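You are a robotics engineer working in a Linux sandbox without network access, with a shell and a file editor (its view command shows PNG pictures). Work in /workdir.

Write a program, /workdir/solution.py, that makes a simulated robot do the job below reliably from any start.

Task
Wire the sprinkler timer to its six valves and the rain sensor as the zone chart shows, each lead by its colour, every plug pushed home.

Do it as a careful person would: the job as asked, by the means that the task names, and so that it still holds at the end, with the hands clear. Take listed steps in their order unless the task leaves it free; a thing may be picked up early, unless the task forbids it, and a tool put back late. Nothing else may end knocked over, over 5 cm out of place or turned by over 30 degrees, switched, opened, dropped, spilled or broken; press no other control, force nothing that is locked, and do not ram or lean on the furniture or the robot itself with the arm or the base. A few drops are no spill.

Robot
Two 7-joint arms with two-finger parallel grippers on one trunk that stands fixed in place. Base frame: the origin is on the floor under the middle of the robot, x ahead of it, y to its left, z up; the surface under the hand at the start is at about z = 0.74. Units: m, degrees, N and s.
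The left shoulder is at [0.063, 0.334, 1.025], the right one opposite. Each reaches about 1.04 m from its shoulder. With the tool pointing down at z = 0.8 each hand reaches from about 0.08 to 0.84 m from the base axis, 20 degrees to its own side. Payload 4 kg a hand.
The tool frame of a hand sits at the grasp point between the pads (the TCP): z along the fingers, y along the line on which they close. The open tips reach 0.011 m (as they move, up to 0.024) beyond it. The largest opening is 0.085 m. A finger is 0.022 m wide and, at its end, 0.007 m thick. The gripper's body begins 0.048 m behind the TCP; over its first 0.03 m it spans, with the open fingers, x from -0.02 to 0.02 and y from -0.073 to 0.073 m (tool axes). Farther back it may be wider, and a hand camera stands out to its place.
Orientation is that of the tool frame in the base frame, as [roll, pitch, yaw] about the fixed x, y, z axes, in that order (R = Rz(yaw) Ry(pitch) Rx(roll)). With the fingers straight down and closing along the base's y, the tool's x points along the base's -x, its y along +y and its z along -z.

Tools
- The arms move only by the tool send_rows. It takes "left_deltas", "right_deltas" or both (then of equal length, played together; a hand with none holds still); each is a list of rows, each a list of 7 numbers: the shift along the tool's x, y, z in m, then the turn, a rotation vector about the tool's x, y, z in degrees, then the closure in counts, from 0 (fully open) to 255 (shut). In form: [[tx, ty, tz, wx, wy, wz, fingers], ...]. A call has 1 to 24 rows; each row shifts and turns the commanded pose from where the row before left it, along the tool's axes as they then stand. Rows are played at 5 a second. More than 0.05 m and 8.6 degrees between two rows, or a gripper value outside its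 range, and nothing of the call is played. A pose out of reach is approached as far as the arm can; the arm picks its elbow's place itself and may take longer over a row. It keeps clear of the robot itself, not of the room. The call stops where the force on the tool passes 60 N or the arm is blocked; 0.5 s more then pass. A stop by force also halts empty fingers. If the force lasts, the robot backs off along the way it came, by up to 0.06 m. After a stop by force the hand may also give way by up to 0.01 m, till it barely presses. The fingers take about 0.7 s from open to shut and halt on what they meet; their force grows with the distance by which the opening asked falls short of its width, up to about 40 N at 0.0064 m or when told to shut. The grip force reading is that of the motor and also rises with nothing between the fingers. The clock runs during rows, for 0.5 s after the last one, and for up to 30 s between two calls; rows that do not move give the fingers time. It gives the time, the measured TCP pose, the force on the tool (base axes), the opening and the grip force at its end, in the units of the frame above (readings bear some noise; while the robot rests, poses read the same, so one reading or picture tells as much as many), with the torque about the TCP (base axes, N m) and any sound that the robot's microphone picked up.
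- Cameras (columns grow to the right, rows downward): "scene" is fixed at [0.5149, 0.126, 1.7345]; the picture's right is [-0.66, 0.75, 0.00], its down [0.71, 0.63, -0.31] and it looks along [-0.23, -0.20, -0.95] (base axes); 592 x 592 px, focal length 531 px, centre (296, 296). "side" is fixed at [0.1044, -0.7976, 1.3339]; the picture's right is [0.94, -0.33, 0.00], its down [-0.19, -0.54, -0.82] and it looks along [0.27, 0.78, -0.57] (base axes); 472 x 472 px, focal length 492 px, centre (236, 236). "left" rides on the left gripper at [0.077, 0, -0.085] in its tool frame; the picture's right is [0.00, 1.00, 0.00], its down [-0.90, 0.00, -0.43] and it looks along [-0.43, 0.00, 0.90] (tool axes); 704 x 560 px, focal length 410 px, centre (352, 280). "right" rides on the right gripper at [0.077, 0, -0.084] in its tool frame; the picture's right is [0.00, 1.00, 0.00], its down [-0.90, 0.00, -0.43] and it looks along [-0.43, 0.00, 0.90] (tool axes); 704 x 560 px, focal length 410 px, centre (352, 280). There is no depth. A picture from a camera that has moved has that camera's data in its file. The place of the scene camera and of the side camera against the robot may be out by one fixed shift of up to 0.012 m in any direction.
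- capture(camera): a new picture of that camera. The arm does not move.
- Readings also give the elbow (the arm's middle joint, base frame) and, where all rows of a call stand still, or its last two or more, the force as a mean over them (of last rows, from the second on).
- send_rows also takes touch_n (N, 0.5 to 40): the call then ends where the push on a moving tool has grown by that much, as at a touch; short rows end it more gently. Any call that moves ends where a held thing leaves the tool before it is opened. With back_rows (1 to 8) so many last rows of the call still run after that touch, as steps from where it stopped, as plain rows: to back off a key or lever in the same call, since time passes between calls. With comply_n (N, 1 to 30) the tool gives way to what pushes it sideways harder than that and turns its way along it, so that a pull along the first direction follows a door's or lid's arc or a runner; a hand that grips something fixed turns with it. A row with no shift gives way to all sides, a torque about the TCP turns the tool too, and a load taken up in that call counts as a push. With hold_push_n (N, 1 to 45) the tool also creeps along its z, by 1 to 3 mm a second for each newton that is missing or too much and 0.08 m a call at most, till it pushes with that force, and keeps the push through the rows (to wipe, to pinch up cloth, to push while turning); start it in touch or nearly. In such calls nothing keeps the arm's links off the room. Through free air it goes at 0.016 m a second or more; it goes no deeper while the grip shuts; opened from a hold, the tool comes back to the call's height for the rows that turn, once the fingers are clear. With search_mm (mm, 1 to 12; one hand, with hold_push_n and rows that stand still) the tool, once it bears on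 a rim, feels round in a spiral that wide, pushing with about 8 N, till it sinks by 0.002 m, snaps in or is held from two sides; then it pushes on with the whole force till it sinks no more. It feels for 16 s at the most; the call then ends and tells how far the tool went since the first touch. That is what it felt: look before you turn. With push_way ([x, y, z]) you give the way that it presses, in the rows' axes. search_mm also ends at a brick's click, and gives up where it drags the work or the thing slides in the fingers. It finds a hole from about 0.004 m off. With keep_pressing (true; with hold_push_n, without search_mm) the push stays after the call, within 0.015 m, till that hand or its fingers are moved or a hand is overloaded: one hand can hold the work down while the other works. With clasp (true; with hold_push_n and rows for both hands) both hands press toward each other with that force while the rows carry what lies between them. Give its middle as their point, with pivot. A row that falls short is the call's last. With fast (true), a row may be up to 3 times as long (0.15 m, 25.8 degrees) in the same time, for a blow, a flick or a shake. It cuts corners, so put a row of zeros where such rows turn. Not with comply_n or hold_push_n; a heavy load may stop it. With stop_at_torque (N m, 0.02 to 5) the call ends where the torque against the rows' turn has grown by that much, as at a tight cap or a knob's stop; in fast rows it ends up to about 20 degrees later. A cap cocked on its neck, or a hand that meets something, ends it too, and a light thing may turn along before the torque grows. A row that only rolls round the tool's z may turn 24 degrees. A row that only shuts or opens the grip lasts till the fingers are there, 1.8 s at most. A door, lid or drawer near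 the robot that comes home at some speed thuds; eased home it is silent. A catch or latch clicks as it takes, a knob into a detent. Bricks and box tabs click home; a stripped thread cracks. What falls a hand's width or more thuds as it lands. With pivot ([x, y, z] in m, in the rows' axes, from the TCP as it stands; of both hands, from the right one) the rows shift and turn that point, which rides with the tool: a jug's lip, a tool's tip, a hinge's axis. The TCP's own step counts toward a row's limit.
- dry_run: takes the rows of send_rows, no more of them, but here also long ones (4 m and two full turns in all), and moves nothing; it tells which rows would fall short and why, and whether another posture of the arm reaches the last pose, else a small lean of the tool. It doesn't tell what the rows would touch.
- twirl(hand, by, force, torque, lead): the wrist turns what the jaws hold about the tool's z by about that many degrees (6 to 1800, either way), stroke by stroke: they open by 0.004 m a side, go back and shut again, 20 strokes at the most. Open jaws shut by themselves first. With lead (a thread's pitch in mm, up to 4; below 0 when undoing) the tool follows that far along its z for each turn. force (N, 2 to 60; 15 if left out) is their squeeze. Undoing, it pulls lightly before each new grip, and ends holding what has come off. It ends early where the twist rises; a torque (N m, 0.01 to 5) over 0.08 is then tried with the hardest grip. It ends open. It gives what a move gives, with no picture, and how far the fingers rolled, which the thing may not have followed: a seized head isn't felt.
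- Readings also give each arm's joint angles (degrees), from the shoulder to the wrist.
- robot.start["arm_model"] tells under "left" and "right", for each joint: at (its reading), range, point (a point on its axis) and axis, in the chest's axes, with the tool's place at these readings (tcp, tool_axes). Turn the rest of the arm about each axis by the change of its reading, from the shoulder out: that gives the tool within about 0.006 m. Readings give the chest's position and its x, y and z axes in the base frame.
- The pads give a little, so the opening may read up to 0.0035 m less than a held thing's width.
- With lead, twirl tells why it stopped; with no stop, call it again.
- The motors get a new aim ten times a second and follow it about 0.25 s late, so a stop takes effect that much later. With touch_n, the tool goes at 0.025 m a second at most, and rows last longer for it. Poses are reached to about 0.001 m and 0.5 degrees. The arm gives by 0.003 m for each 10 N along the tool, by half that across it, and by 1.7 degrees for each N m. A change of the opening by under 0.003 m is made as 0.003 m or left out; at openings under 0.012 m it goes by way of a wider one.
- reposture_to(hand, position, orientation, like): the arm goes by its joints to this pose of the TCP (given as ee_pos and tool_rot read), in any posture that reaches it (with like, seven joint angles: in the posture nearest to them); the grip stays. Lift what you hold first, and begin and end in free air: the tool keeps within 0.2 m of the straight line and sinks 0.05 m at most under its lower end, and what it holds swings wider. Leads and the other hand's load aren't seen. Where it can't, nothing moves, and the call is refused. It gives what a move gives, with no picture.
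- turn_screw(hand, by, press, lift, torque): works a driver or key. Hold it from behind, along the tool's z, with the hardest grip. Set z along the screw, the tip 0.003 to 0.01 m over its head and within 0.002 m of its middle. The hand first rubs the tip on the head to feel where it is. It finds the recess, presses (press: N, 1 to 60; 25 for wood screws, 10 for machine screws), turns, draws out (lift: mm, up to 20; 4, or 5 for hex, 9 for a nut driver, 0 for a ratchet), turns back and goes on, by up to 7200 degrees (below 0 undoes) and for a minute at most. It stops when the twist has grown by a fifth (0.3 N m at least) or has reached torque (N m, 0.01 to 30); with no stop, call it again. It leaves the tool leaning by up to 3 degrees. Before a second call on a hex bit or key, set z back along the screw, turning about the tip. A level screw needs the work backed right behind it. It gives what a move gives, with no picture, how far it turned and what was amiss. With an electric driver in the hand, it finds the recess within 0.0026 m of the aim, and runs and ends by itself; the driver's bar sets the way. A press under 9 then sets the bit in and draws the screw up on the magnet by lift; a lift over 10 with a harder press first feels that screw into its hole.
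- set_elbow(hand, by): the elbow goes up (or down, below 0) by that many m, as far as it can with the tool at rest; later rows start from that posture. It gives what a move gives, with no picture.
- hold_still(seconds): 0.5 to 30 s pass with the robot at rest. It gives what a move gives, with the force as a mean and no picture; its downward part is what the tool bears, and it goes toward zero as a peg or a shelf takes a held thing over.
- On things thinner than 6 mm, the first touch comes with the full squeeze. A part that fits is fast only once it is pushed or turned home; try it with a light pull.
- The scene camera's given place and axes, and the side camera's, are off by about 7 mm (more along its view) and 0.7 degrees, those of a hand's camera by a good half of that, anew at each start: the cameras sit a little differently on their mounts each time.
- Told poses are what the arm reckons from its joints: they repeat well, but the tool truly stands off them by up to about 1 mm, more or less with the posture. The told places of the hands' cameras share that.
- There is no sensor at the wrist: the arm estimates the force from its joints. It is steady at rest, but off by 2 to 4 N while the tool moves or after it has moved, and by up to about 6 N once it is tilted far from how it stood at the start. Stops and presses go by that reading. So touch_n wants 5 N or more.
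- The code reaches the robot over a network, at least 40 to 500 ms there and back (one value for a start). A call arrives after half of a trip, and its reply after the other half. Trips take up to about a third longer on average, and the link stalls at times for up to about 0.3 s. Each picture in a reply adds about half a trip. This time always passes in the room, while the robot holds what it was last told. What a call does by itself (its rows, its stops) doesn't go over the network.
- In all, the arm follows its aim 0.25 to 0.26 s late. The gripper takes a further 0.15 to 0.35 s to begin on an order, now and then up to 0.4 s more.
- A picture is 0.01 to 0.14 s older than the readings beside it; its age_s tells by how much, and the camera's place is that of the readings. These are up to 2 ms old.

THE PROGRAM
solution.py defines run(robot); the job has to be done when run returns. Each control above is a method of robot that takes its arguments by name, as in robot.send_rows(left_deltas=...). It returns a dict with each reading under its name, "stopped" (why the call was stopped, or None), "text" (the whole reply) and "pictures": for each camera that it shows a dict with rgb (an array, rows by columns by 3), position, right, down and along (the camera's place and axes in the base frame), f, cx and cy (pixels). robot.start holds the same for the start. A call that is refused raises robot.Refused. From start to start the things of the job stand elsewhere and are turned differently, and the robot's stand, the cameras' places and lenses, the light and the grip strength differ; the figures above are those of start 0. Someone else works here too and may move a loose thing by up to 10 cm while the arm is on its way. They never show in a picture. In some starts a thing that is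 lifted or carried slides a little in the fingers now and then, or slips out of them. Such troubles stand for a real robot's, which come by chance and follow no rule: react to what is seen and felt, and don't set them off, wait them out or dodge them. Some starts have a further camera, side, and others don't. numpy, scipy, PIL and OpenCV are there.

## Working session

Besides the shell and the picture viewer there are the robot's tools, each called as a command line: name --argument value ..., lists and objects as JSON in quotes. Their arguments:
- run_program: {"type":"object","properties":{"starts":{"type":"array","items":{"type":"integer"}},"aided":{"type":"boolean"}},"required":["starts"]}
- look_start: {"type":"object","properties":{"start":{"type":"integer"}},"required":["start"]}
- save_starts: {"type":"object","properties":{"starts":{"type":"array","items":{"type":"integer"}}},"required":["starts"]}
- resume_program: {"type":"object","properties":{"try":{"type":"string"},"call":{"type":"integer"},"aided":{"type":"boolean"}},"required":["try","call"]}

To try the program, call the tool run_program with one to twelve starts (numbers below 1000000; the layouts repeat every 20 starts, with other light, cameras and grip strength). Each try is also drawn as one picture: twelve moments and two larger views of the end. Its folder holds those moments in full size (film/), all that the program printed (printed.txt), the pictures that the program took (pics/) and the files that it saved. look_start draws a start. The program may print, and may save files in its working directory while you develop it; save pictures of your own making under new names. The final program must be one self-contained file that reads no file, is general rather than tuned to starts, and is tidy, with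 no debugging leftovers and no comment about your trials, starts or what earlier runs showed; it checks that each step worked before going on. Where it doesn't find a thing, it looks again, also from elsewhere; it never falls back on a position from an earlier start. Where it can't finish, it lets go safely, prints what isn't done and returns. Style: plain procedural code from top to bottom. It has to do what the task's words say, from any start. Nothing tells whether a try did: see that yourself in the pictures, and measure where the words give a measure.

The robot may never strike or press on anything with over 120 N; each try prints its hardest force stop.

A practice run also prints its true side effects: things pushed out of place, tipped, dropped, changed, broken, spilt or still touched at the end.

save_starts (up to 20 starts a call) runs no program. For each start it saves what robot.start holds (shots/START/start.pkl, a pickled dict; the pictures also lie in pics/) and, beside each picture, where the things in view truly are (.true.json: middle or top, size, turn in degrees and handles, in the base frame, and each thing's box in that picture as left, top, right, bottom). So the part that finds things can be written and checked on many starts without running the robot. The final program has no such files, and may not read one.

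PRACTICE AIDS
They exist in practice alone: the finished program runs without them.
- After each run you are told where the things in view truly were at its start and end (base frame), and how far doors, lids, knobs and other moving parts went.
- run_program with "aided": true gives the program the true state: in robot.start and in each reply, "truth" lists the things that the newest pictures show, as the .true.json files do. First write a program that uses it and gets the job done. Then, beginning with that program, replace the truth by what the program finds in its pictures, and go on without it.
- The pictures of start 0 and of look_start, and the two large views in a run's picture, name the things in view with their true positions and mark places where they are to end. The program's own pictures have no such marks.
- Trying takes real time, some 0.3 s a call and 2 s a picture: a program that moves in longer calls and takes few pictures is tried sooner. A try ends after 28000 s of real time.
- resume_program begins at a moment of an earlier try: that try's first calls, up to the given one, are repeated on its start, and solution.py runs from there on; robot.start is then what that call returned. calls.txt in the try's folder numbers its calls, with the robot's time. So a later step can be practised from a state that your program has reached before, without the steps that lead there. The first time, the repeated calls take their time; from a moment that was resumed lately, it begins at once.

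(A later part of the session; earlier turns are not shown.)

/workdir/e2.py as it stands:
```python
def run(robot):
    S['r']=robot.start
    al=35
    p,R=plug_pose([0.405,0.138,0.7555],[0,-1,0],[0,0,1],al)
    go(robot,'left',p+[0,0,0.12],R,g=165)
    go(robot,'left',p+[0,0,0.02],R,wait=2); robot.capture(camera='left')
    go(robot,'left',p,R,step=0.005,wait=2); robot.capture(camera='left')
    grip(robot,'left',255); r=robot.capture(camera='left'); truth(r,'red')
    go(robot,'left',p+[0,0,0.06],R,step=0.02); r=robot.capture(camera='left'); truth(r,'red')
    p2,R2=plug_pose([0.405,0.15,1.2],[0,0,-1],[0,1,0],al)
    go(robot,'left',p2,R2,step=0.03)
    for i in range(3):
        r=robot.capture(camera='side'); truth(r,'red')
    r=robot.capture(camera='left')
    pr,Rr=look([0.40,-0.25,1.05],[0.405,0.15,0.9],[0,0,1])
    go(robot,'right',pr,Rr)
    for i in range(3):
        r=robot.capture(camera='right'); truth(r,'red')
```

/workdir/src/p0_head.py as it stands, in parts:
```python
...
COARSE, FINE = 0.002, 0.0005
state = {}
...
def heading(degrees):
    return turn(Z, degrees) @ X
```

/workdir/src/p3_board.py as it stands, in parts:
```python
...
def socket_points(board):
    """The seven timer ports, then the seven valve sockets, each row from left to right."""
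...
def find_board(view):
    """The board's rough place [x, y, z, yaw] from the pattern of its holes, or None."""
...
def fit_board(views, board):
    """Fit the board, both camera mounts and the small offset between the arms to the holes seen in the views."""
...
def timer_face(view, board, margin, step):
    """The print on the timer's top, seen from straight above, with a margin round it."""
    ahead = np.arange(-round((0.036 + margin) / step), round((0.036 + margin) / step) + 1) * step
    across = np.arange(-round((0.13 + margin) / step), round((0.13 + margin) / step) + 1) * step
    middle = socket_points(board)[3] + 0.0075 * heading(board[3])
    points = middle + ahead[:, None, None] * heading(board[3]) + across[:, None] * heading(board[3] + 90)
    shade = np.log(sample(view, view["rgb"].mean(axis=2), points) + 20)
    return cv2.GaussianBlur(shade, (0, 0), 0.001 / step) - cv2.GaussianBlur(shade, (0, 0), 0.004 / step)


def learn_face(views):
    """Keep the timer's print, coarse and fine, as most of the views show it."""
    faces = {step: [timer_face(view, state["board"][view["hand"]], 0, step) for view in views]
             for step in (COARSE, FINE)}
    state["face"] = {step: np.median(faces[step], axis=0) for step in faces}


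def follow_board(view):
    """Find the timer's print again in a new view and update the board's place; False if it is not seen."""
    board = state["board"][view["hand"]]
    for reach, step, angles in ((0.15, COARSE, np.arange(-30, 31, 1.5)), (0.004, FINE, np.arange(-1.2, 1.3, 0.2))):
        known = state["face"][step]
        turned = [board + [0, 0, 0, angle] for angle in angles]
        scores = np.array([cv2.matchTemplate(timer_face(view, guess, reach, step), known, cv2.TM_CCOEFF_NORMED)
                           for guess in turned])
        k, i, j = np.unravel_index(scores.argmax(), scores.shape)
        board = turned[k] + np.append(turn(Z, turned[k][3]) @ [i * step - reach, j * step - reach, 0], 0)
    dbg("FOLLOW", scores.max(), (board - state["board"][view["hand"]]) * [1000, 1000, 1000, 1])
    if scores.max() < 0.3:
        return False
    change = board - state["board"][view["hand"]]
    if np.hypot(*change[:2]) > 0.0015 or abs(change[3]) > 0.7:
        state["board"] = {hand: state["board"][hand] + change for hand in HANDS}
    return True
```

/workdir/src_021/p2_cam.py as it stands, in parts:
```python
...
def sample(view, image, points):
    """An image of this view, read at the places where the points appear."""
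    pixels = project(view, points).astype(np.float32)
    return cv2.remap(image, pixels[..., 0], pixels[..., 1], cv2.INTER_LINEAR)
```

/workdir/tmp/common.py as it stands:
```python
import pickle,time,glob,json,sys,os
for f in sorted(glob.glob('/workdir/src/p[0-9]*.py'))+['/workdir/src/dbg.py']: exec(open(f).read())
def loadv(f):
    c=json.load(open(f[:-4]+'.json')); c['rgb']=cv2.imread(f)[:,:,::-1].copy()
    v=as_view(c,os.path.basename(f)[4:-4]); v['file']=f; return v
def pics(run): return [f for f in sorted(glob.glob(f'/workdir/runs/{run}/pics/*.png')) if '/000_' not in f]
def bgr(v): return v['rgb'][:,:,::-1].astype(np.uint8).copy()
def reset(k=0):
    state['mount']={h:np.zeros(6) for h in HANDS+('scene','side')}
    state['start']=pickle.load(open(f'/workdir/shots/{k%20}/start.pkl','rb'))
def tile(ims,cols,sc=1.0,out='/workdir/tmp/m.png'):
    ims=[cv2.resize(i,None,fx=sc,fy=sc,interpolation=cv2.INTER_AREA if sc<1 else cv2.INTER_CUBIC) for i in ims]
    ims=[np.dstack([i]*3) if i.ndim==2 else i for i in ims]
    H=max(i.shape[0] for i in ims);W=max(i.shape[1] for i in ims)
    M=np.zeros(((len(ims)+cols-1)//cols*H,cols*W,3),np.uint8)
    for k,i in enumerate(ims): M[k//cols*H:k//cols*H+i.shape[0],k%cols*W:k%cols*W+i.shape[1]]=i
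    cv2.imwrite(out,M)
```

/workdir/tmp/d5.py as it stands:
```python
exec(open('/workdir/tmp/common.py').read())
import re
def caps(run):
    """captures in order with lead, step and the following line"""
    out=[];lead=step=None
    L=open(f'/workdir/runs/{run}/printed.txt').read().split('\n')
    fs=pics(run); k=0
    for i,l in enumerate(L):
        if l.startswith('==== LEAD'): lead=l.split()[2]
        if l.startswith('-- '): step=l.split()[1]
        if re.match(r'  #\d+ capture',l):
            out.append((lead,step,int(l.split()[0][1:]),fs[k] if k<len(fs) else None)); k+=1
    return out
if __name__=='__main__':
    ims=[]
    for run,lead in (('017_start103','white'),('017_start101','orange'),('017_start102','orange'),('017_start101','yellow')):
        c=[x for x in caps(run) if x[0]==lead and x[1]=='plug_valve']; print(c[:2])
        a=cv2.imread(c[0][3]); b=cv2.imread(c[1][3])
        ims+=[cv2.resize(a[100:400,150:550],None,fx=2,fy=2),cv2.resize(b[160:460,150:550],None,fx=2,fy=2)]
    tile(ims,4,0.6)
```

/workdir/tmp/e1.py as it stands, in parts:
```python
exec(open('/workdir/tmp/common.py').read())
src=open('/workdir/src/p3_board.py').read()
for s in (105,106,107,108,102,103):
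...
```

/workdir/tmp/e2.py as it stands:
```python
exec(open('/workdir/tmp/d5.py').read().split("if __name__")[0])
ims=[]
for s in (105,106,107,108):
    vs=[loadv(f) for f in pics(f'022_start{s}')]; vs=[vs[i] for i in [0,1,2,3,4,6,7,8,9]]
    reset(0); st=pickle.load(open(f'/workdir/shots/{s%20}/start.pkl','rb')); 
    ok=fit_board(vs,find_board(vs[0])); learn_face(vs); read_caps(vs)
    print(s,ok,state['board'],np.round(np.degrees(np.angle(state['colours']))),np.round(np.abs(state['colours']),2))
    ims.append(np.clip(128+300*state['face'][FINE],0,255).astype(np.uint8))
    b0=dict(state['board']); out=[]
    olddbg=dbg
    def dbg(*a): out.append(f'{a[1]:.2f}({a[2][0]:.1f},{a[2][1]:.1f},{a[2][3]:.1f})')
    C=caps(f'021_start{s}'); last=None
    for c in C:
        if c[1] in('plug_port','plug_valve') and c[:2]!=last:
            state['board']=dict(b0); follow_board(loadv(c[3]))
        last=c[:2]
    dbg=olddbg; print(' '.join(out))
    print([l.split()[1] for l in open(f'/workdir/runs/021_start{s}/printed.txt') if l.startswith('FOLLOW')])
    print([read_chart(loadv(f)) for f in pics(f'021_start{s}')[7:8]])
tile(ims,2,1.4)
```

View /workdir/tmp/m.png

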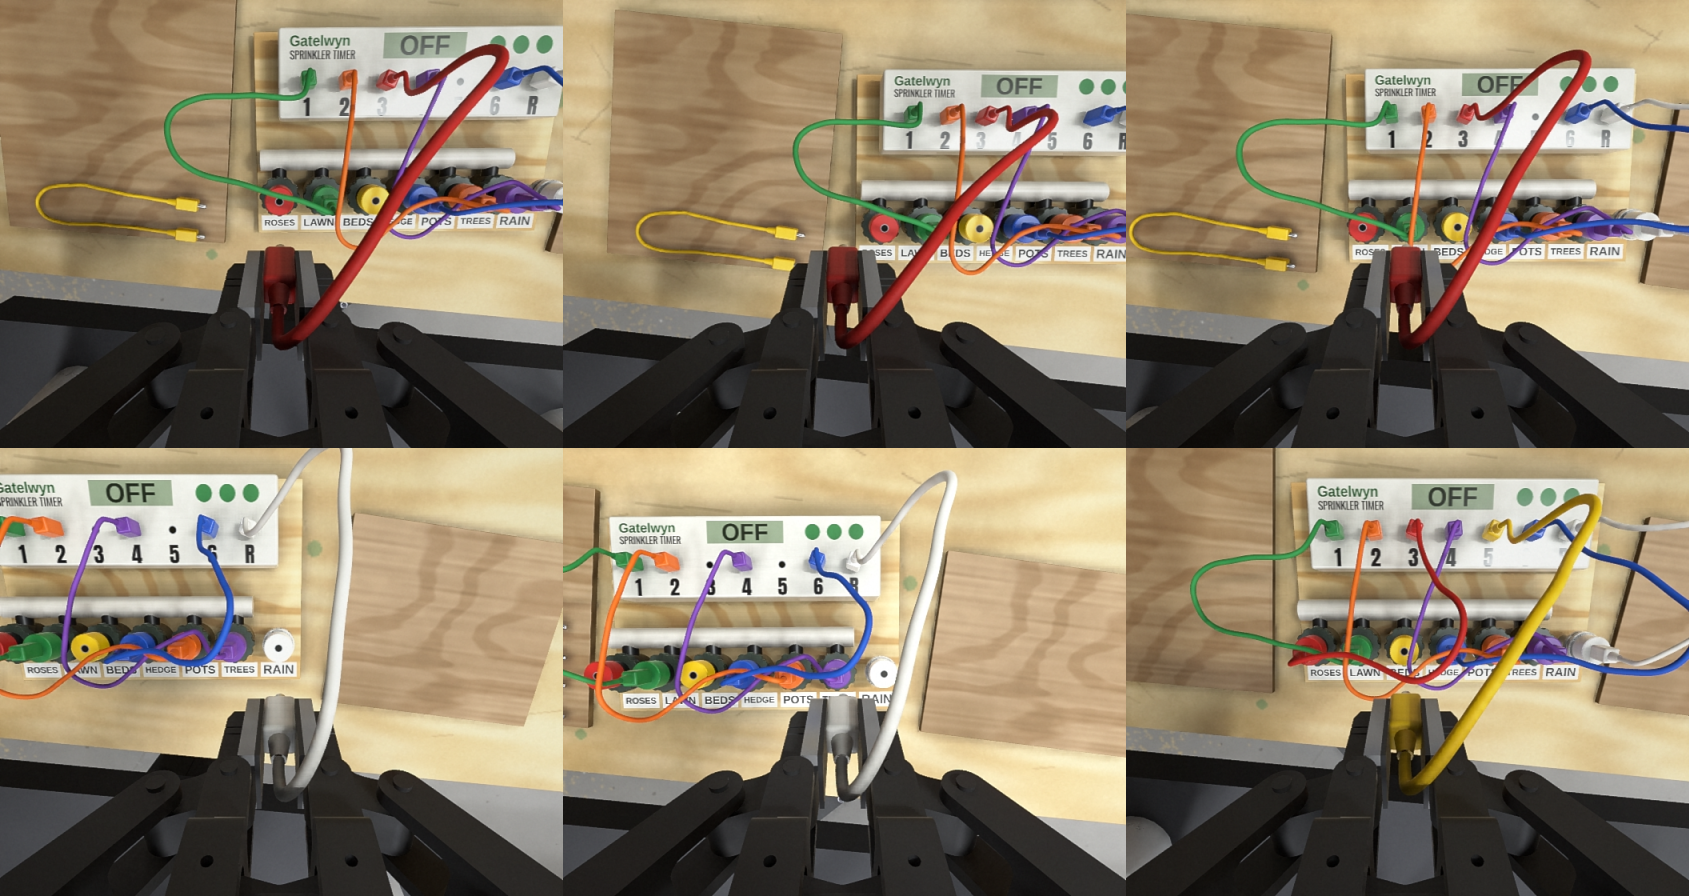

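```bash
cd /workdir; cat > tmp/e4.py <<'E'
exec(open('/workdir/tmp/d5.py').read().split("if __name__")[0])
def timer_face(view, board, margin, step):
    ahead = np.arange(-round((0.036 + margin) / step), round((0.036 + margin) / step) + 1) * step
    across = np.arange(-round((0.13 + margin) / step), round((0.13 + margin) / step) + 1) * step
    middle = socket_points(board)[3] + 0.0075 * heading(board[3])
    points = middle + ahead[:, None, None] * heading(board[3]) + across[:, None] * heading(board[3] + 90)
    shade = np.log(sample(view, view["light"], points) + 20)
    detail = cv2.GaussianBlur(shade, (0, 0), 0.001 / step) - cv2.GaussianBlur(shade, (0, 0), 0.004 / step)
    return np.clip(detail / LIM, -1, 1)
for LIM in (0.05,0.15):
  for s in (105,107,108):
    vs=[loadv(f) for f in pics(f'022_start{s}')]; vs=[vs[i] for i in [0,1,2,3,4,6,7,8,9]]
    reset(0); ok=fit_board(vs,find_board(vs[0])); learn_face(vs)
    C=caps(f'021_start{s}'); out=[]
    want=set(); L=open(f'/workdir/runs/021_start{s}/printed.txt').read().split('\n')
    for i,l in enumerate(L):
        if l.startswith('FOLLOW'): want.add(int(L[i-1].split()[0][1:]))
    for c in C:
        if c[2] not in want: continue
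        view=loadv(c[3]); board=state['board'][view['hand']]; known=state['face'][COARSE]
        angles=np.arange(-30,31,1.5)
        sc=np.array([cv2.matchTemplate(timer_face(view,board+[0,0,0,a],0.15,COARSE),known,cv2.TM_CCORR) for a in angles])/(known**2).sum()
        t=sc[18:23,73:78,73:78].max(); sc[:,70:81,70:81]=0
        kf=state['face'][FINE]
        fs=np.array([cv2.matchTemplate(timer_face(view,board+[0,0,0,a],0.004,FINE),kf,cv2.TM_CCORR) for a in np.arange(-1.2,1.3,0.2)])/(kf**2).sum()
        k,i,j=np.unravel_index(fs.argmax(),fs.shape)
        out.append(f'{t:.2f}/{sc.max():.2f}/{fs.max():.2f}({i-8},{j-8},{k-6})')
    print(LIM,s,' '.join(out))
E
python tmp/e4.py
```

```text
0.05 105 0.88/0.46/0.90(1,0,0) 0.89/0.42/0.92(0,-1,0) 0.78/0.44/0.76(0,0,0) 0.79/0.33/0.77(0,0,0) 0.69/0.41/0.69(1,0,0) 0.90/0.41/0.89(0,0,0) 0.87/0.42/0.88(0,0,-1) 0.77/0.37/0.78(1,0,0) 0.83/0.39/0.84(0,0,-1) 0.76/0.33/0.77(0,0,0) 0.70/0.35/0.72(1,-1,0) 0.55/0.31/0.61(2,-1,0) 0.59/0.31/0.65(3,-1,0) 0.72/0.35/0.77(1,-1,0) 0.58/0.34/0.62(1,-1,0) 0.58/0.34/0.68(2,-1,0) 0.68/0.33/0.69(1,0,0) 0.50/0.32/0.48(0,0,0)
0.05 107 0.86/0.47/0.87(-1,0,0) 0.95/0.44/0.95(0,0,0) 0.79/0.44/0.78(0,0,0) 0.76/0.33/0.76(0,0,0) 0.76/0.42/0.75(0,0,0) 0.86/0.42/0.86(0,0,0) 0.86/0.41/0.87(0,0,-1) 0.79/0.37/0.78(0,0,0) 0.80/0.38/0.84(0,-1,0) 0.72/0.33/0.76(-1,0,-1) 0.81/0.35/0.81(0,0,-1) 0.69/0.34/0.70(1,0,0) 0.58/0.33/0.61(1,0,0) 0.55/0.33/0.60(2,0,0) 0.60/0.31/0.65(2,0,0) 0.76/0.36/0.78(1,0,0) 0.61/0.34/0.62(1,0,0) 0.61/0.31/0.68(2,0,0) 0.70/0.32/0.69(1,0,0) 0.52/0.29/0.52(0,0,0)
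0.05 108 0.94/0.48/0.94(0,0,0) 0.79/0.40/0.84(0,-1,0) 0.83/0.45/0.85(-1,0,0) 0.78/0.37/0.82(-1,-1,0) 0.80/0.43/0.81(-1,1,-1) 0.80/0.37/0.87(1,-1,0) 0.86/0.40/0.90(1,0,0) 0.73/0.35/0.79(0,-1,0) 0.77/0.36/0.84(2,0,0) 0.73/0.34/0.83(1,-1,0) 0.81/0.36/0.81(0,0,0) 0.65/0.30/0.65(-1,0,0) 0.65/0.32/0.65(0,0,0) 0.74/0.36/0.78(1,0,0) 0.64/0.33/0.62(0,0,0) 0.68/0.33/0.67(0,0,0) 0.49/0.26/0.48(0,0,0)
0.15 105 0.86/0.44/0.87(1,0,0) 0.94/0.42/0.98(0,-1,0) 0.70/0.39/0.67(0,0,0) 0.73/0.27/0.71(0,0,0) 0.67/0.37/0.65(1,0,0) 0.92/0.39/0.91(0,0,0) 0.92/0.43/0.92(0,0,-1) 0.79/0.32/0.79(1,0,0) 0.89/0.38/0.90(0,-1,0) 0.85/0.34/0.85(0,0,0) 0.72/0.34/0.73(1,-1,0) 0.54/0.23/0.57(2,-1,0) 0.59/0.27/0.64(3,-1,0) 0.78/0.32/0.82(1,-1,0) 0.59/0.25/0.61(1,-1,0) 0.57/0.27/0.65(2,-1,0) 0.67/0.25/0.67(1,0,0) 0.57/0.28/0.56(0,0,0)
0.15 107 0.87/0.44/0.87(0,0,0) 1.00/0.45/1.00(0,0,0) 0.75/0.40/0.71(0,0,0) 0.69/0.26/0.67(0,0,0) 0.75/0.38/0.72(0,0,0) 0.88/0.40/0.87(0,0,0) 0.88/0.41/0.88(0,0,-1) 0.77/0.32/0.75(0,0,0) 0.84/0.37/0.87(0,-1,0) 0.80/0.33/0.82(-1,0,-1) 0.86/0.34/0.85(0,0,-1) 0.71/0.32/0.71(1,0,0) 0.54/0.25/0.53(1,0,0) 0.53/0.26/0.54(2,0,0) 0.58/0.24/0.62(2,0,0) 0.80/0.32/0.80(1,0,0) 0.61/0.24/0.60(1,0,0) 0.57/0.22/0.62(2,0,0) 0.76/0.28/0.73(1,0,0) 0.62/0.27/0.62(0,0,-1)
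0.15 108 0.88/0.44/0.87(0,0,0) 0.85/0.39/0.89(0,-1,0) 0.74/0.39/0.74(-1,0,0) 0.72/0.27/0.73(-1,-1,0) 0.73/0.38/0.72(-1,1,-1) 0.82/0.33/0.86(1,-1,0) 0.95/0.42/0.99(1,0,0) 0.77/0.32/0.83(0,-1,-1) 0.86/0.36/0.93(2,0,0) 0.83/0.34/0.93(1,-1,0) 0.86/0.36/0.84(0,0,0) 0.64/0.24/0.61(-1,0,0) 0.68/0.27/0.64(0,0,0) 0.85/0.33/0.88(1,0,0) 0.64/0.24/0.61(0,0,0) 0.70/0.27/0.69(0,0,0) 0.52/0.25/0.50(0,0,0)
```

```bash
cd /workdir; python - <<'E'
def sub(path, old, new, count=1):
    s=open(path).read(); assert old in s, (path, old); open(path,'w').write(s.replace(old,new,count))
p='/workdir/src/p3_board.py'
sub(p,'''    shade = np.log(sample(view, view["rgb"].mean(axis=2), points) + 20)
    return cv2.GaussianBlur(shade, (0, 0), 0.001 / step) - cv2.GaussianBlur(shade, (0, 0), 0.004 / step)
''','''    shade = np.log(sample(view, view["light"], points) + 20)
    detail = cv2.GaussianBlur(shade, (0, 0), 0.001 / step) - cv2.GaussianBlur(shade, (0, 0), 0.004 / step)
    return np.clip(detail, -0.15, 0.15)
''')
sub(p,'''known, cv2.TM_CCOEFF_NORMED)
                           for guess in turned])''','''known, cv2.TM_CCORR)
                           for guess in turned]) / np.sum(known ** 2)''')
sub(p,'if scores.max() < 0.3:','if scores.max() < 0.35:')
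sub(p,'> 0.0015 or abs(change[3]) > 0.7','> 0.0022 or abs(change[3]) > 0.7')
E
python tmp/e2.py | grep -v "^\['"; ./mk.sh; cp solution.py keep/solution_023.py
```

```text
105 True {'left': array([ 0.4586, -0.1467,  0.7403,  5.2995]), 'right': array([ 0.4567, -0.1473,  0.7403,  5.2995])} [   2.  134.   51. -136.   19.  -93.    0.] [0.8  0.62 0.83 0.74 0.75 0.55 0.  ]
0.87(0.5,0.0,0.0) 0.98(0.0,-0.5,0.0) 0.67(0.0,0.0,0.0) 0.71(0.0,0.0,0.0) 0.65(0.5,0.0,0.0) 0.91(0.0,0.0,0.0) 0.92(0.0,0.0,-0.2) 0.79(0.5,0.0,0.0) 0.90(0.0,-0.5,0.0) 0.85(0.0,0.0,0.0) 0.73(0.5,-0.5,0.0) 0.57(1.0,-0.4,0.0) 0.82(0.5,-0.5,0.0) 0.61(0.5,-0.5,0.0)
[[1, 4, 0, 5, 2, 3, 6]]
106 True {'left': array([ 0.3912, -0.0359,  0.74  , -0.5493]), 'right': array([ 0.3925, -0.0357,  0.74  , -0.5493])} [   2.  135.   47. -136.   19.  -93.    0.] [0.8  0.62 0.83 0.7  0.73 0.54 0.  ]
0.93(0.0,0.0,0.2) 0.92(0.0,0.0,-0.0) 0.80(0.0,0.5,-0.0) 0.66(0.0,0.0,0.2) 0.78(-0.5,0.5,-0.2) 0.88(0.0,0.0,-0.0) 0.92(0.5,-0.0,-0.0) 0.73(0.5,-0.5,0.2) 0.87(0.5,-0.0,-0.0) 0.83(0.5,-0.0,-0.0) 0.72(0.5,-0.0,-0.2) 0.48(0.0,0.0,-0.0) 0.81(1.0,-0.0,-0.0) 0.58(0.5,-0.0,-0.0)
[[1, 4, 0, 5, 2, 3, 6]]
107 True {'left': array([ 0.4316, -0.0338,  0.7399,  6.375 ]), 'right': array([ 0.4302, -0.0351,  0.7399,  6.375 ])} [   1.  136.   50. -136.   20.  -93.    0.] [0.77 0.61 0.77 0.71 0.68 0.52 0.  ]
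0.87(0.0,0.0,0.0) 1.00(0.0,0.0,0.0) 0.71(0.0,0.0,0.0) 0.67(0.0,0.0,0.0) 0.72(0.0,0.0,0.0) 0.87(0.0,0.0,0.0) 0.88(0.0,0.0,-0.2) 0.75(0.0,0.0,0.0) 0.87(0.1,-0.5,0.0) 0.82(-0.5,-0.1,-0.2) 0.71(0.5,0.1,0.0) 0.53(0.5,0.1,0.0) 0.80(0.5,0.1,0.0) 0.60(0.5,0.1,0.0)
[[1, 4, 0, 5, 2, 3, 6]]
108 True {'left': array([ 0.4579, -0.001 ,  0.7399,  2.8824]), 'right': array([ 0.4571, -0.0026,  0.7399,  2.8824])} [   1.  137.   49. -136.   20.  -94.    0.] [0.79 0.65 0.86 0.74 0.73 0.53 0.  ]
0.87(0.0,0.0,-0.0) 0.89(0.0,-0.5,-0.0) 0.74(-0.5,-0.0,-0.0) 0.73(-0.5,-0.5,-0.0) 0.72(-0.5,0.5,-0.2) 0.86(0.5,-0.5,-0.0) 0.99(0.5,0.0,-0.0) 0.83(0.0,-0.5,-0.2) 0.93(1.0,0.1,-0.0) 0.93(0.5,-0.5,-0.0) 0.84(0.0,0.0,-0.0) 0.61(-0.5,-0.0,-0.0) 0.88(0.5,0.0,-0.0) 0.61(0.0,0.0,-0.0)
[[1, 4, 0, 5, 2, 3, 6]]
```

run_program --starts '[109,110,111,112,113,114,115,116,117,118,119,120]' --aided false

```text
start 109: the program crashed; ended at 1290 s after 776 calls; force stops 1, the hardest at 75 N; side effects: sz board was pushed out of place; sz yellow lead is still touched; sz red lead is still touched; sz blue lead is still touched; picture: runs/023_start109/film.png
truly, at the start (base frame, m): orange lead middle [0.309, -0.476, 0.752]; orange plug middle [0.286, -0.376, 0.755], turned -159.0 degrees; orange plug middle [0.322, -0.375, 0.755], turned -52.0 degrees; yellow lead middle [0.253, 0.197, 0.752]; yellow plug middle [0.24, 0.096, 0.755], turned -103.0 degrees; yellow plug middle [0.276, 0.098, 0.755], turned -63.0 degrees; red lead middle [0.321, 0.201, 0.752]; red plug middle [0.308, 0.1, 0.755], turned -46.0 degrees; red plug middle [0.344, 0.102, 0.755], turned -79.0 degrees; white lead middle [0.388, 0.205, 0.752]; white plug middle [0.376, 0.104, 0.755], turned -69.0 degrees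; white plug middle [0.412, 0.106, 0.755], turned -27.0 degrees; green lead middle [0.377, -0.473, 0.752]; green plug middle [0.354, -0.373, 0.755], turned -74.0 degrees; green plug middle [0.39, -0.372, 0.755], turned 5.0 degrees; blue lead middle [0.457, 0.209, 0.752]
truly, at the end (base frame, m): orange lead middle [0.289, 0.081, 0.832]; orange plug middle [0.275, 0.02, 0.834], turned 101.0 degrees; orange plug middle [0.352, 0.16, 0.811], turned 127.0 degrees; yellow lead middle [0.232, 0.113, 0.84]; yellow plug middle [0.297, 0.055, 0.796], turned 72.0 degrees; yellow plug middle [0.216, 0.237, 0.763], turned 22.0 degrees; red lead middle [0.271, 0.105, 0.859]; red plug middle [0.36, 0.125, 0.81], turned 96.0 degrees; red plug middle [0.233, 0.195, 0.84], turned 102.0 degrees; white lead middle [0.372, -0.085, 0.89]; white plug middle [0.394, -0.015, 0.805], turned 98.0 degrees; white plug middle [0.296, -0.069, 0.834], turned 101.0 degrees; green lead middle [0.281, 0.225, 0.892]; green plug middle [0.344, 0.195, 0.814], turned 123.0 degrees; green plug middle [0.242, 0.151, 0.839], turned 102.0 degrees; blue lead middle [0.299, -0.011, 0.829]
 0, 126, 0, 42, -156] ['stops so far: 1']
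  #763 1261.5 repo r [0.4146, -0.076, 1.0473] [179, -55, 6] F [0.6, -0.6, -1.3] w 0.0267 q [64, 4, -2, 130, 80, 47, -121] ['stops so far: 1']
  #764 capture left
  #765 1263.2 send l [0.257, 0.1327, 0.8495] [179, 0, 124] F [6.1, 7.4, 17.8] w 0.0276 q [48, 16, 3, 133, 0, 31, -169] ['stops so far: 1']
  #766 capture left
FAILED pick
-- pick
  #767 1270.5 repo r [0.4204, -0.3601, 1.0797] [180, 0, 0] F [0.4, -1.7, 0.9] w 0.0267 q [-3, 7, 2, 93, 0, 80, 5] ['stops so far: 1']
  #768 1272.8 send l [0.2553, 0.1315, 0.9949] [180, 0, 124] F [-0.5, 0.0, -1.7] w 0.0264 q [53, -1, 8, 117, 0, 63, -169] ['stops so far: 1']
  #769 1276.1 repo l [0.3557, 0.1655, 1.0] [180, 0, 90] F [-1.2, -1.2, -0.1] w 0.0264 q [33, 7, 5, 108, 0, 65, -118] ['stops so far: 1']
  #770 1276.9 send l [0.3556, 0.1655, 0.9998] [180, 0, 90] F [-1.2, -1.2, 0.0] w 0.0264 q [33, 7, 5, 108, 0, 65, -118] ['stops so far: 1']
  #771 capture left
PLUGS [(np.float64(0.7062739058693905), array([0.2258, 0.2427, 0.7556]), array([-0.0523,  0.9986,  0.    ])), (np.float64(0.6839075551181112), array([0.2098, 0.0527, 0.7556]), array([ 0.4067, -0.9135,  0.    ]))]
MEET 0.6 5 [0.4142 0.1686 0.895 ]
  #772 1280.0 send l [0.2784, 0.0706, 0.8968] [179, 9, 114] F [0.4, 1.5, 1.8] w 0.0264 q [44, 12, -5, 127, -2, 33, -161] ['stops so far: 1']
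  #773 1287.1 repo r [0.397, -0.0732, 1.0472] [180, -55, 5] F [-2.7, -1.3, 0.2] w 0.0267 q [64, 4, -6, 131, 78, 50, -122] ['stops so far: 1']
  #774 capture left
  #775 1289.7 send l [0.238, 0.0477, 0.8821] [176, 10, 115] F [1.8, 0.8, 4.4] w 0.0321 q [70, 12, 11, 131, 1, 26, -175] ['stops so far: 2, the hardest at 75 N', 'stopped in row 5 (left hand): the force on the tool passed its limit at 75 N (the readings are from after the stop); the commanded pose is n']
  #776 capture left
Traceback (most recent call last):
  File "solution.py", line 1026, in run
    wire(robot, lead)
    ~~~~^^^^^^^^^^^^^
  File "solution.py", line 996, in wire
    if not step(robot, lead):
           ~~~~^^^^^^^^^^^^^
  File "solution.py", line 861, in pick
    dbg("NEAR", plugs[0], "STEREO", score, (found - centre) * 1000)
                                            ~~~~~~^~~~~~~~
TypeError: unsupported operand type(s) for -: 'NoneType' and 'float'

start 110: the program ran to its end; ended at 1381 s after 863 calls; force stops 0; side effects: none; picture: runs/023_start110/film.png
truly, at the start (base frame, m): orange lead middle [0.322, -0.404, 0.752]; orange plug middle [0.317, -0.302, 0.755], turned -169.0 degrees; orange plug middle [0.353, -0.307, 0.755], turned -62.0 degrees; yellow lead middle [0.301, 0.25, 0.752]; yellow plug middle [0.281, 0.15, 0.755], turned -106.0 degrees; yellow plug middle [0.317, 0.149, 0.755], turned -71.0 degrees; red lead middle [0.369, 0.249, 0.752]; red plug middle [0.349, 0.149, 0.755], turned -50.0 degrees; red plug middle [0.385, 0.148, 0.755], turned -83.0 degrees; white lead middle [0.437, 0.248, 0.752]; white plug middle [0.417, 0.148, 0.755], turned -73.0 degrees; white plug middle [0.453, 0.147, 0.755], turned -31.0 degrees; green lead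 middle [0.389, -0.413, 0.752]; green plug middle [0.385, -0.311, 0.755], turned -85.0 degrees; green plug middle [0.42, -0.316, 0.755], turned -6.0 degrees; blue lead middle [0.505, 0.247, 0.752]
truly, at the end (base frame, m): orange lead middle [0.408, -0.035, 0.859]; orange plug middle [0.493, -0.001, 0.802], turned 105.0 degrees; orange plug middle [0.385, -0.118, 0.831], turned 93.0 degrees; yellow lead middle [0.43, -0.097, 0.9]; yellow plug middle [0.493, -0.109, 0.802], turned 75.0 degrees; yellow plug middle [0.385, -0.028, 0.83], turned 90.0 degrees; red lead middle [0.411, -0.026, 0.88]; red plug middle [0.493, -0.037, 0.803], turned 75.0 degrees; red plug middle [0.384, 0.062, 0.83], turned 90.0 degrees; white lead middle [0.454, -0.233, 0.896]; white plug middle [0.494, -0.181, 0.803], turned 77.0 degrees; white plug middle [0.385, -0.208, 0.83], turned 90.0 degrees; green lead middle [0.437, 0.078, 0.873]; green plug middle [0.493, 0.035, 0.802], turned 101.0 degrees; green plug middle [0.384, 0.017, 0.83], turned 93.0 degrees; blue lead middle [0.426, -0.147, 0.895]

start 111: the program ran to its end; ended at 1443 s after 833 calls; force stops 0; side effects: none; picture: runs/023_start111/film.png
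truly, at the start (base frame, m): orange lead middle [0.406, -0.365, 0.752]; orange plug middle [0.391, -0.264, 0.755], turned -163.0 degrees; orange plug middle [0.427, -0.265, 0.755], turned -56.0 degrees; yellow lead middle [0.361, 0.3, 0.752]; yellow plug middle [0.342, 0.2, 0.755], turned -107.0 degrees; yellow plug middle [0.378, 0.2, 0.755], turned -67.0 degrees; red lead middle [0.43, 0.3, 0.752]; red plug middle [0.41, 0.199, 0.755], turned -50.0 degrees; red plug middle [0.446, 0.199, 0.755], turned -83.0 degrees; white lead middle [0.497, 0.299, 0.752]; white plug middle [0.478, 0.198, 0.755], turned -73.0 degrees; white plug middle [0.514, 0.198, 0.755], turned -31.0 degrees; green lead middle [0.474, -0.367, 0.752]; green plug middle [0.459, -0.266, 0.755], turned -79.0 degrees; green plug middle [0.495, -0.267, 0.755], turned 0.0 degrees; blue lead middle [0.566, 0.297, 0.752]
truly, at the end (base frame, m): orange lead middle [0.449, 0.007, 0.845]; orange plug middle [0.537, 0.034, 0.802], turned 105.0 degrees; orange plug middle [0.422, -0.076, 0.83], turned 89.0 degrees; yellow lead middle [0.467, -0.059, 0.9]; yellow plug middle [0.531, -0.074, 0.802], turned 75.0 degrees; yellow plug middle [0.428, 0.014, 0.83], turned 87.0 degrees; red lead middle [0.454, 0.014, 0.88]; red plug middle [0.535, -0.002, 0.802], turned 75.0 degrees; red plug middle [0.433, 0.104, 0.831], turned 85.0 degrees; white lead middle [0.483, -0.197, 0.894]; white plug middle [0.526, -0.146, 0.803], turned 77.0 degrees; white plug middle [0.416, -0.166, 0.83], turned 86.0 degrees; green lead middle [0.487, 0.117, 0.878]; green plug middle [0.54, 0.07, 0.802], turned 103.0 degrees; green plug middle [0.43, 0.059, 0.83], turned 89.0 degrees; blue lead middle [0.456, -0.117, 0.852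]

start 112: the program ran to its end; ended at 1333 s after 818 calls; force stops 0; side effects: none; picture: runs/023_start112/film.png
truly, at the start (base frame, m): orange lead middle [0.363, -0.329, 0.752]; orange plug middle [0.344, -0.228, 0.755], turned -161.0 degrees; orange plug middle [0.38, -0.228, 0.755], turned -54.0 degrees; yellow lead middle [0.312, 0.357, 0.752]; yellow plug middle [0.293, 0.257, 0.755], turned -107.0 degrees; yellow plug middle [0.329, 0.257, 0.755], turned -67.0 degrees; red lead middle [0.38, 0.357, 0.752]; red plug middle [0.361, 0.256, 0.755], turned -50.0 degrees; red plug middle [0.397, 0.256, 0.755], turned -83.0 degrees; white lead middle [0.448, 0.356, 0.752]; white plug middle [0.429, 0.256, 0.755], turned -73.0 degrees; white plug middle [0.465, 0.255, 0.755], turned -31.0 degrees; green lead middle [0.431, -0.327, 0.752]; green plug middle [0.412, -0.227, 0.755], turned -76.0 degrees; green plug middle [0.448, -0.227, 0.755], turned 3.0 degrees; blue lead middle [0.516, 0.355, 0.752]
truly, at the end (base frame, m): orange lead middle [0.361, 0.053, 0.838]; orange plug middle [0.444, 0.093, 0.802], turned 105.0 degrees; orange plug middle [0.346, -0.032, 0.83], turned 97.0 degrees; yellow lead middle [0.389, -0.007, 0.901]; yellow plug middle [0.453, -0.015, 0.802], turned 75.0 degrees; yellow plug middle [0.339, 0.058, 0.83], turned 94.0 degrees; red lead middle [0.367, 0.062, 0.851]; red plug middle [0.448, 0.057, 0.802], turned 75.0 degrees; red plug middle [0.332, 0.147, 0.83], turned 94.0 degrees; white lead middle [0.424, -0.142, 0.895]; white plug middle [0.459, -0.087, 0.803], turned 77.0 degrees; white plug middle [0.353, -0.122, 0.83], turned 94.0 degrees; green lead middle [0.372, 0.154, 0.825]; green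 plug middle [0.442, 0.129, 0.802], turned 101.0 degrees; green plug middle [0.335, 0.102, 0.83], turned 97.0 degrees; blue lead middle [0.39, -0.056, 0.897]

start 113: the program ran to its end; ended at 1335 s after 820 calls; force stops 0; side effects: none; picture: runs/023_start113/film.png
truly, at the start (base frame, m): orange lead middle [0.292, -0.469, 0.752]; orange plug middle [0.28, -0.367, 0.755], turned -165.0 degrees; orange plug middle [0.316, -0.369, 0.755], turned -57.0 degrees; yellow lead middle [0.256, 0.193, 0.752]; yellow plug middle [0.24, 0.092, 0.755], turned -105.0 degrees; yellow plug middle [0.276, 0.093, 0.755], turned -65.0 degrees; red lead middle [0.324, 0.194, 0.752]; red plug middle [0.308, 0.093, 0.755], turned -48.0 degrees; red plug middle [0.344, 0.094, 0.755], turned -81.0 degrees; white lead middle [0.392, 0.195, 0.752]; white plug middle [0.376, 0.094, 0.755], turned -71.0 degrees; white plug middle [0.412, 0.095, 0.755], turned -29.0 degrees; green lead middle [0.361, -0.472, 0.752]; green plug middle [0.348, -0.371, 0.755], turned -80.0 degrees; green plug middle [0.384, -0.373, 0.755], turned -1.0 degrees; blue lead middle [0.46, 0.196, 0.752]
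truly, at the end (base frame, m): orange lead middle [0.359, -0.132, 0.832]; orange plug middle [0.33, -0.189, 0.83], turned 90.0 degrees; orange plug middle [0.435, -0.069, 0.802], turned 108.0 degrees; yellow lead middle [0.373, -0.169, 0.899]; yellow plug middle [0.438, -0.177, 0.802], turned 75.0 degrees; yellow plug middle [0.328, -0.099, 0.83], turned 92.0 degrees; red lead middle [0.343, -0.094, 0.858]; red plug middle [0.436, -0.105, 0.802], turned 75.0 degrees; red plug middle [0.326, -0.009, 0.83], turned 91.0 degrees; white lead middle [0.403, -0.303, 0.895]; white plug middle [0.44, -0.249, 0.802], turned 77.0 degrees; white plug middle [0.333, -0.279, 0.83], turned 92.0 degrees; green lead middle [0.372, 0.011, 0.868]; green plug middle [0.435, -0.033, 0.803], turned 101.0 degrees; green plug middle [0.327, -0.054, 0.831], turned 94.0 degrees; blue lead middle [0.372, -0.217, 0.895]

start 114: the program ran to its end; ended at 1482 s after 824 calls; force stops 0; side effects: none; picture: runs/023_start114/film.png
truly, at the start (base frame, m): orange lead middle [0.366, -0.391, 0.752]; orange plug middle [0.344, -0.291, 0.755], turned -159.0 degrees; orange plug middle [0.38, -0.29, 0.755], turned -52.0 degrees; yellow lead middle [0.318, 0.297, 0.752]; yellow plug middle [0.3, 0.197, 0.755], turned -106.0 degrees; yellow plug middle [0.336, 0.197, 0.755], turned -66.0 degrees; red lead middle [0.386, 0.298, 0.752]; red plug middle [0.368, 0.197, 0.755], turned -49.0 degrees; red plug middle [0.404, 0.197, 0.755], turned -82.0 degrees; white lead middle [0.454, 0.298, 0.752]; white plug middle [0.436, 0.197, 0.755], turned -72.0 degrees; white plug middle [0.472, 0.197, 0.755], turned -30.0 degrees; green lead middle [0.434, -0.388, 0.752];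 green plug middle [0.412, -0.288, 0.755], turned -75.0 degrees; green plug middle [0.448, -0.287, 0.755], turned 4.0 degrees; blue lead middle [0.522, 0.298, 0.752]
truly, at the end (base frame, m): orange lead middle [0.417, 0.0, 0.84]; orange plug middle [0.499, 0.043, 0.802], turned 105.0 degrees; orange plug middle [0.404, -0.086, 0.831], turned 100.0 degrees; yellow lead middle [0.446, -0.061, 0.899]; yellow plug middle [0.511, -0.065, 0.802], turned 75.0 degrees; yellow plug middle [0.395, 0.004, 0.83], turned 96.0 degrees; red lead middle [0.426, 0.013, 0.855]; red plug middle [0.503, 0.007, 0.802], turned 75.0 degrees; red plug middle [0.385, 0.093, 0.83], turned 96.0 degrees; white lead middle [0.485, -0.191, 0.896]; white plug middle [0.519, -0.136, 0.802], turned 78.0 degrees; white plug middle [0.414, -0.175, 0.83], turned 96.0 degrees; green lead middle [0.429, 0.117, 0.867]; green plug middle [0.495, 0.079, 0.803], turned 101.0 degrees; green plug middle [0.389, 0.049, 0.831], turned 100.0 degrees; blue lead middle [0.448, -0.109, 0.895]

start 115: the program ran to its end; ended at 1545 s after 820 calls; force stops 0; side effects: none; picture: runs/023_start115/film.png
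truly, at the start (base frame, m): orange lead middle [0.29, -0.471, 0.752]; orange plug middle [0.276, -0.37, 0.755], turned -164.0 degrees; orange plug middle [0.312, -0.371, 0.755], turned -56.0 degrees; yellow lead middle [0.275, 0.21, 0.752]; yellow plug middle [0.252, 0.111, 0.755], turned -109.0 degrees; yellow plug middle [0.288, 0.109, 0.755], turned -69.0 degrees; red lead middle [0.343, 0.207, 0.752]; red plug middle [0.32, 0.107, 0.755], turned -53.0 degrees; red plug middle [0.356, 0.105, 0.755], turned -86.0 degrees; white lead middle [0.411, 0.203, 0.752]; white plug middle [0.388, 0.103, 0.755], turned -75.0 degrees; white plug middle [0.424, 0.102, 0.755], turned -33.0 degrees; green lead middle [0.358, -0.473, 0.752]; green plug middle [0.344, -0.372, 0.755], turned -79.0 degrees; green plug middle [0.38, -0.373, 0.755], turned 0.0 degrees; blue lead middle [0.479, 0.199, 0.752]
truly, at the end (base frame, m): orange lead middle [0.379, -0.109, 0.828]; orange plug middle [0.345, -0.179, 0.83], turned 85.0 degrees; orange plug middle [0.463, -0.072, 0.802], turned 105.0 degrees; yellow lead middle [0.388, -0.166, 0.897]; yellow plug middle [0.454, -0.18, 0.802], turned 75.0 degrees; yellow plug middle [0.353, -0.09, 0.83], turned 85.0 degrees; red lead middle [0.369, -0.086, 0.856]; red plug middle [0.46, -0.108, 0.802], turned 75.0 degrees; red plug middle [0.361, 0.0, 0.83], turned 84.0 degrees; white lead middle [0.404, -0.302, 0.893]; white plug middle [0.447, -0.252, 0.802], turned 77.0 degrees; white plug middle [0.337, -0.269, 0.83], turned 85.0 degrees; green lead middle [0.414, 0.012, 0.877]; green plug middle [0.466, -0.036, 0.802], turned 102.0 degrees; green plug middle [0.357, -0.045, 0.83], turned 87.0 degrees; blue lead middle [0.359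, -0.212, 0.84]

start 116: the program ran to its end; ended at 1736 s after 969 calls; force stops 0; side effects: none; picture: runs/023_start116/film.png
truly, at the start (base frame, m): orange lead middle [0.363, -0.272, 0.752]; orange plug middle [0.334, -0.174, 0.755], turned -155.0 degrees; orange plug middle [0.369, -0.17, 0.755], turned -48.0 degrees; yellow lead middle [0.318, 0.397, 0.752]; yellow plug middle [0.3, 0.297, 0.755], turned -106.0 degrees; yellow plug middle [0.336, 0.297, 0.755], turned -66.0 degrees; red lead middle [0.386, 0.398, 0.752]; red plug middle [0.368, 0.297, 0.755], turned -49.0 degrees; red plug middle [0.404, 0.297, 0.755], turned -82.0 degrees; white lead middle [0.454, 0.398, 0.752]; white plug middle [0.436, 0.297, 0.755], turned -72.0 degrees; white plug middle [0.472, 0.297, 0.755], turned -30.0 degrees; green lead middle [0.43, -0.264, 0.752]; green plug middle [0.401, -0.166, 0.755], turned -70.0 degrees; green plug middle [0.437, -0.162, 0.755], turned 8.0 degrees; blue lead middle [0.522, 0.398, 0.752]
truly, at the end (base frame, m): orange lead middle [0.384, 0.043, 0.854]; orange plug middle [0.467, 0.086, 0.802], turned 117.0 degrees; orange plug middle [0.381, -0.048, 0.831], turned 104.0 degrees; yellow lead middle [0.403, 0.008, 0.858]; yellow plug middle [0.367, 0.041, 0.831], turned 99.0 degrees; yellow plug middle [0.486, -0.02, 0.803], turned 74.0 degrees; red lead middle [0.394, 0.047, 0.869]; red plug middle [0.474, 0.051, 0.803], turned 76.0 degrees; red plug middle [0.351, 0.129, 0.831], turned 98.0 degrees; white lead middle [0.514, 0.364, 0.751]; white plug middle [0.528, 0.292, 0.746], turned 35.0 degrees; white plug middle [0.631, 0.398, 0.748], turned -141.0 degrees; green lead middle [0.416, 0.142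, 0.897]; green plug middle [0.461, 0.122, 0.803], turned 116.0 degrees; green plug middle [0.359, 0.086, 0.831], turned 102.0 degrees; blue lead middle [0.428, -0.068, 0.896]

start 117: the program ran to its end; ended at 1379 s after 812 calls; force stops 0; side effects: none; picture: runs/023_start117/film.png
truly, at the start (base frame, m): orange lead middle [0.297, -0.373, 0.752]; orange plug middle [0.28, -0.272, 0.755], turned -162.0 degrees; orange plug middle [0.316, -0.272, 0.755], turned -55.0 degrees; yellow lead middle [0.272, 0.307, 0.752]; yellow plug middle [0.25, 0.208, 0.755], turned -109.0 degrees; yellow plug middle [0.286, 0.207, 0.755], turned -69.0 degrees; red lead middle [0.34, 0.305, 0.752]; red plug middle [0.318, 0.205, 0.755], turned -52.0 degrees; red plug middle [0.354, 0.204, 0.755], turned -85.0 degrees; white lead middle [0.408, 0.302, 0.752]; white plug middle [0.386, 0.202, 0.755], turned -75.0 degrees; white plug middle [0.422, 0.201, 0.755], turned -33.0 degrees; green lead middle [0.365, -0.373, 0.752]; green plug middle [0.348, -0.272, 0.755], turned -78.0 degrees; green plug middle [0.384, -0.273, 0.755], turned 1.0 degrees; blue lead middle [0.476, 0.299, 0.752]
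truly, at the end (base frame, m): orange lead middle [0.341, -0.008, 0.83]; orange plug middle [0.312, -0.082, 0.83], turned 89.0 degrees; orange plug middle [0.421, 0.034, 0.802], turned 105.0 degrees; yellow lead middle [0.342, -0.031, 0.857]; yellow plug middle [0.313, 0.009, 0.83], turned 89.0 degrees; yellow plug middle [0.42, -0.074, 0.802], turned 74.0 degrees; red lead middle [0.337, 0.023, 0.861]; red plug middle [0.421, -0.003, 0.802], turned 75.0 degrees; red plug middle [0.314, 0.098, 0.83], turned 89.0 degrees; white lead middle [0.379, -0.198, 0.895]; white plug middle [0.419, -0.147, 0.802], turned 77.0 degrees; white plug middle [0.31, -0.172, 0.83], turned 89.0 degrees; green lead middle [0.356, 0.099, 0.824]; green plug middle [0.422, 0.07, 0.802], turned 102.0 degrees; green plug middle [0.314, 0.053, 0.83], turned 92.0 degrees; blue lead middle [0.348, -0.116, 0.886]

start 118: the program ran to its end; ended at 1452 s after 828 calls; force stops 0; side effects: none; picture: runs/023_start118/film.png
truly, at the start (base frame, m): orange lead middle [0.292, -0.325, 0.752]; orange plug middle [0.275, -0.224, 0.755], turned -162.0 degrees; orange plug middle [0.311, -0.224, 0.755], turned -55.0 degrees; yellow lead middle [0.257, 0.342, 0.752]; yellow plug middle [0.238, 0.242, 0.755], turned -107.0 degrees; yellow plug middle [0.274, 0.242, 0.755], turned -67.0 degrees; red lead middle [0.326, 0.342, 0.752]; red plug middle [0.306, 0.241, 0.755], turned -50.0 degrees; red plug middle [0.342, 0.241, 0.755], turned -83.0 degrees; white lead middle [0.393, 0.341, 0.752]; white plug middle [0.374, 0.241, 0.755], turned -73.0 degrees; white plug middle [0.41, 0.24, 0.755], turned -31.0 degrees; green lead middle [0.36, -0.325, 0.752]; green plug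 middle [0.343, -0.224, 0.755], turned -77.0 degrees; green plug middle [0.379, -0.225, 0.755], turned 2.0 degrees; blue lead middle [0.462, 0.34, 0.752]
truly, at the end (base frame, m): orange lead middle [0.335, 0.032, 0.833]; orange plug middle [0.313, -0.044, 0.83], turned 94.0 degrees; orange plug middle [0.412, 0.081, 0.803], turned 107.0 degrees; yellow lead middle [0.342, 0.009, 0.834]; yellow plug middle [0.306, 0.046, 0.83], turned 94.0 degrees; yellow plug middle [0.42, -0.027, 0.802], turned 75.0 degrees; red lead middle [0.349, 0.063, 0.901]; red plug middle [0.415, 0.045, 0.803], turned 75.0 degrees; red plug middle [0.3, 0.136, 0.83], turned 94.0 degrees; white lead middle [0.378, -0.166, 0.84]; white plug middle [0.425, -0.099, 0.802], turned 78.0 degrees; white plug middle [0.319, -0.133, 0.83], turned 93.0 degrees; green lead middle [0.348, 0.157, 0.857]; green plug middle [0.41, 0.117, 0.802], turned 102.0 degrees; green plug middle [0.303, 0.091, 0.83], turned 97.0 degrees; blue lead middle [0.352, -0.076, 0.884]

start 119: the program ran to its end; ended at 1403 s after 853 calls; force stops 0; side effects: none; picture: runs/023_start119/film.png
truly, at the start (base frame, m): orange lead middle [0.273, -0.476, 0.752]; orange plug middle [0.261, -0.375, 0.755], turned -165.0 degrees; orange plug middle [0.297, -0.377, 0.755], turned -58.0 degrees; yellow lead middle [0.252, 0.196, 0.752]; yellow plug middle [0.237, 0.096, 0.755], turned -105.0 degrees; yellow plug middle [0.273, 0.097, 0.755], turned -65.0 degrees; red lead middle [0.321, 0.198, 0.752]; red plug middle [0.305, 0.097, 0.755], turned -48.0 degrees; red plug middle [0.341, 0.098, 0.755], turned -81.0 degrees; white lead middle [0.388, 0.2, 0.752]; white plug middle [0.373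, 0.099, 0.755], turned -71.0 degrees; white plug middle [0.409, 0.1, 0.755], turned -29.0 degrees; green lead middle [0.341, -0.48, 0.752]; green plug middle [0.329, -0.379, 0.755], turned -81.0 degrees; green plug middle [0.365, -0.382, 0.755], turned -2.0 degrees; blue lead middle [0.457, 0.201, 0.752]
truly, at the end (base frame, m): orange lead middle [0.375, -0.138, 0.833]; orange plug middle [0.345, -0.194, 0.83], turned 87.0 degrees; orange plug middle [0.454, -0.078, 0.802], turned 108.0 degrees; yellow lead middle [0.388, -0.176, 0.899]; yellow plug middle [0.453, -0.186, 0.802], turned 75.0 degrees; yellow plug middle [0.346, -0.103, 0.83], turned 89.0 degrees; red lead middle [0.368, -0.093, 0.863]; red plug middle [0.453, -0.113, 0.803], turned 75.0 degrees; red plug middle [0.347, -0.014, 0.83], turned 88.0 degrees; white lead middle [0.412, -0.322, 0.88]; white plug middle [0.452, -0.258, 0.802], turned 78.0 degrees; white plug middle [0.343, -0.283, 0.83], turned 89.0 degrees; green lead middle [0.389, -0.009, 0.823]; green plug middle [0.455, -0.041, 0.802], turned 102.0 degrees; green plug middle [0.346, -0.058, 0.83], turned 92.0 degrees; blue lead middle [0.385, -0.221, 0.895]

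start 120: the program ran to its end; ended at 1513 s after 886 calls; force stops 0; side effects: none; picture: runs/023_start120/film.png
truly, at the start (base frame, m): orange lead middle [0.365, -0.431, 0.752]; orange plug middle [0.342, -0.331, 0.755], turned -159.0 degrees; orange plug middle [0.378, -0.33, 0.755], turned -51.0 degrees; yellow lead middle [0.319, 0.238, 0.752]; yellow plug middle [0.301, 0.138, 0.755], turned -106.0 degrees; yellow plug middle [0.337, 0.138, 0.755], turned -66.0 degrees; red lead middle [0.387, 0.239, 0.752]; red plug middle [0.369, 0.138, 0.755], turned -49.0 degrees; red plug middle [0.405, 0.138, 0.755], turned -82.0 degrees; white lead middle [0.454, 0.239, 0.752]; white plug middle [0.437, 0.138, 0.755], turned -72.0 degrees; white plug middle [0.473, 0.138, 0.755], turned -30.0 degrees; green lead middle [0.433, -0.427, 0.752]; green plug middle [0.41, -0.328, 0.755], turned -74.0 degrees; green plug middle [0.446, -0.326, 0.755], turned 5.0 degrees; blue lead middle [0.523, 0.239, 0.752]
truly, at the end (base frame, m): orange lead middle [0.383, -0.049, 0.858]; orange plug middle [0.471, -0.02, 0.802], turned 105.0 degrees; orange plug middle [0.364, -0.138, 0.83], turned 93.0 degrees; yellow lead middle [0.408, -0.117, 0.9]; yellow plug middle [0.472, -0.128, 0.802], turned 75.0 degrees; yellow plug middle [0.364, -0.047, 0.83], turned 90.0 degrees; red lead middle [0.389, -0.047, 0.879]; red plug middle [0.471, -0.056, 0.802], turned 75.0 degrees; red plug middle [0.363, 0.042, 0.83], turned 89.0 degrees; white lead middle [0.433, -0.266, 0.88]; white plug middle [0.472, -0.201, 0.803], turned 78.0 degrees; white plug middle [0.364, -0.228, 0.83], turned 90.0 degrees; green lead middle [0.414, 0.059, 0.863]; green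 plug middle [0.471, 0.016, 0.803], turned 102.0 degrees; green plug middle [0.363, -0.003, 0.83], turned 94.0 degrees; blue lead middle [0.404, -0.167, 0.894]
```

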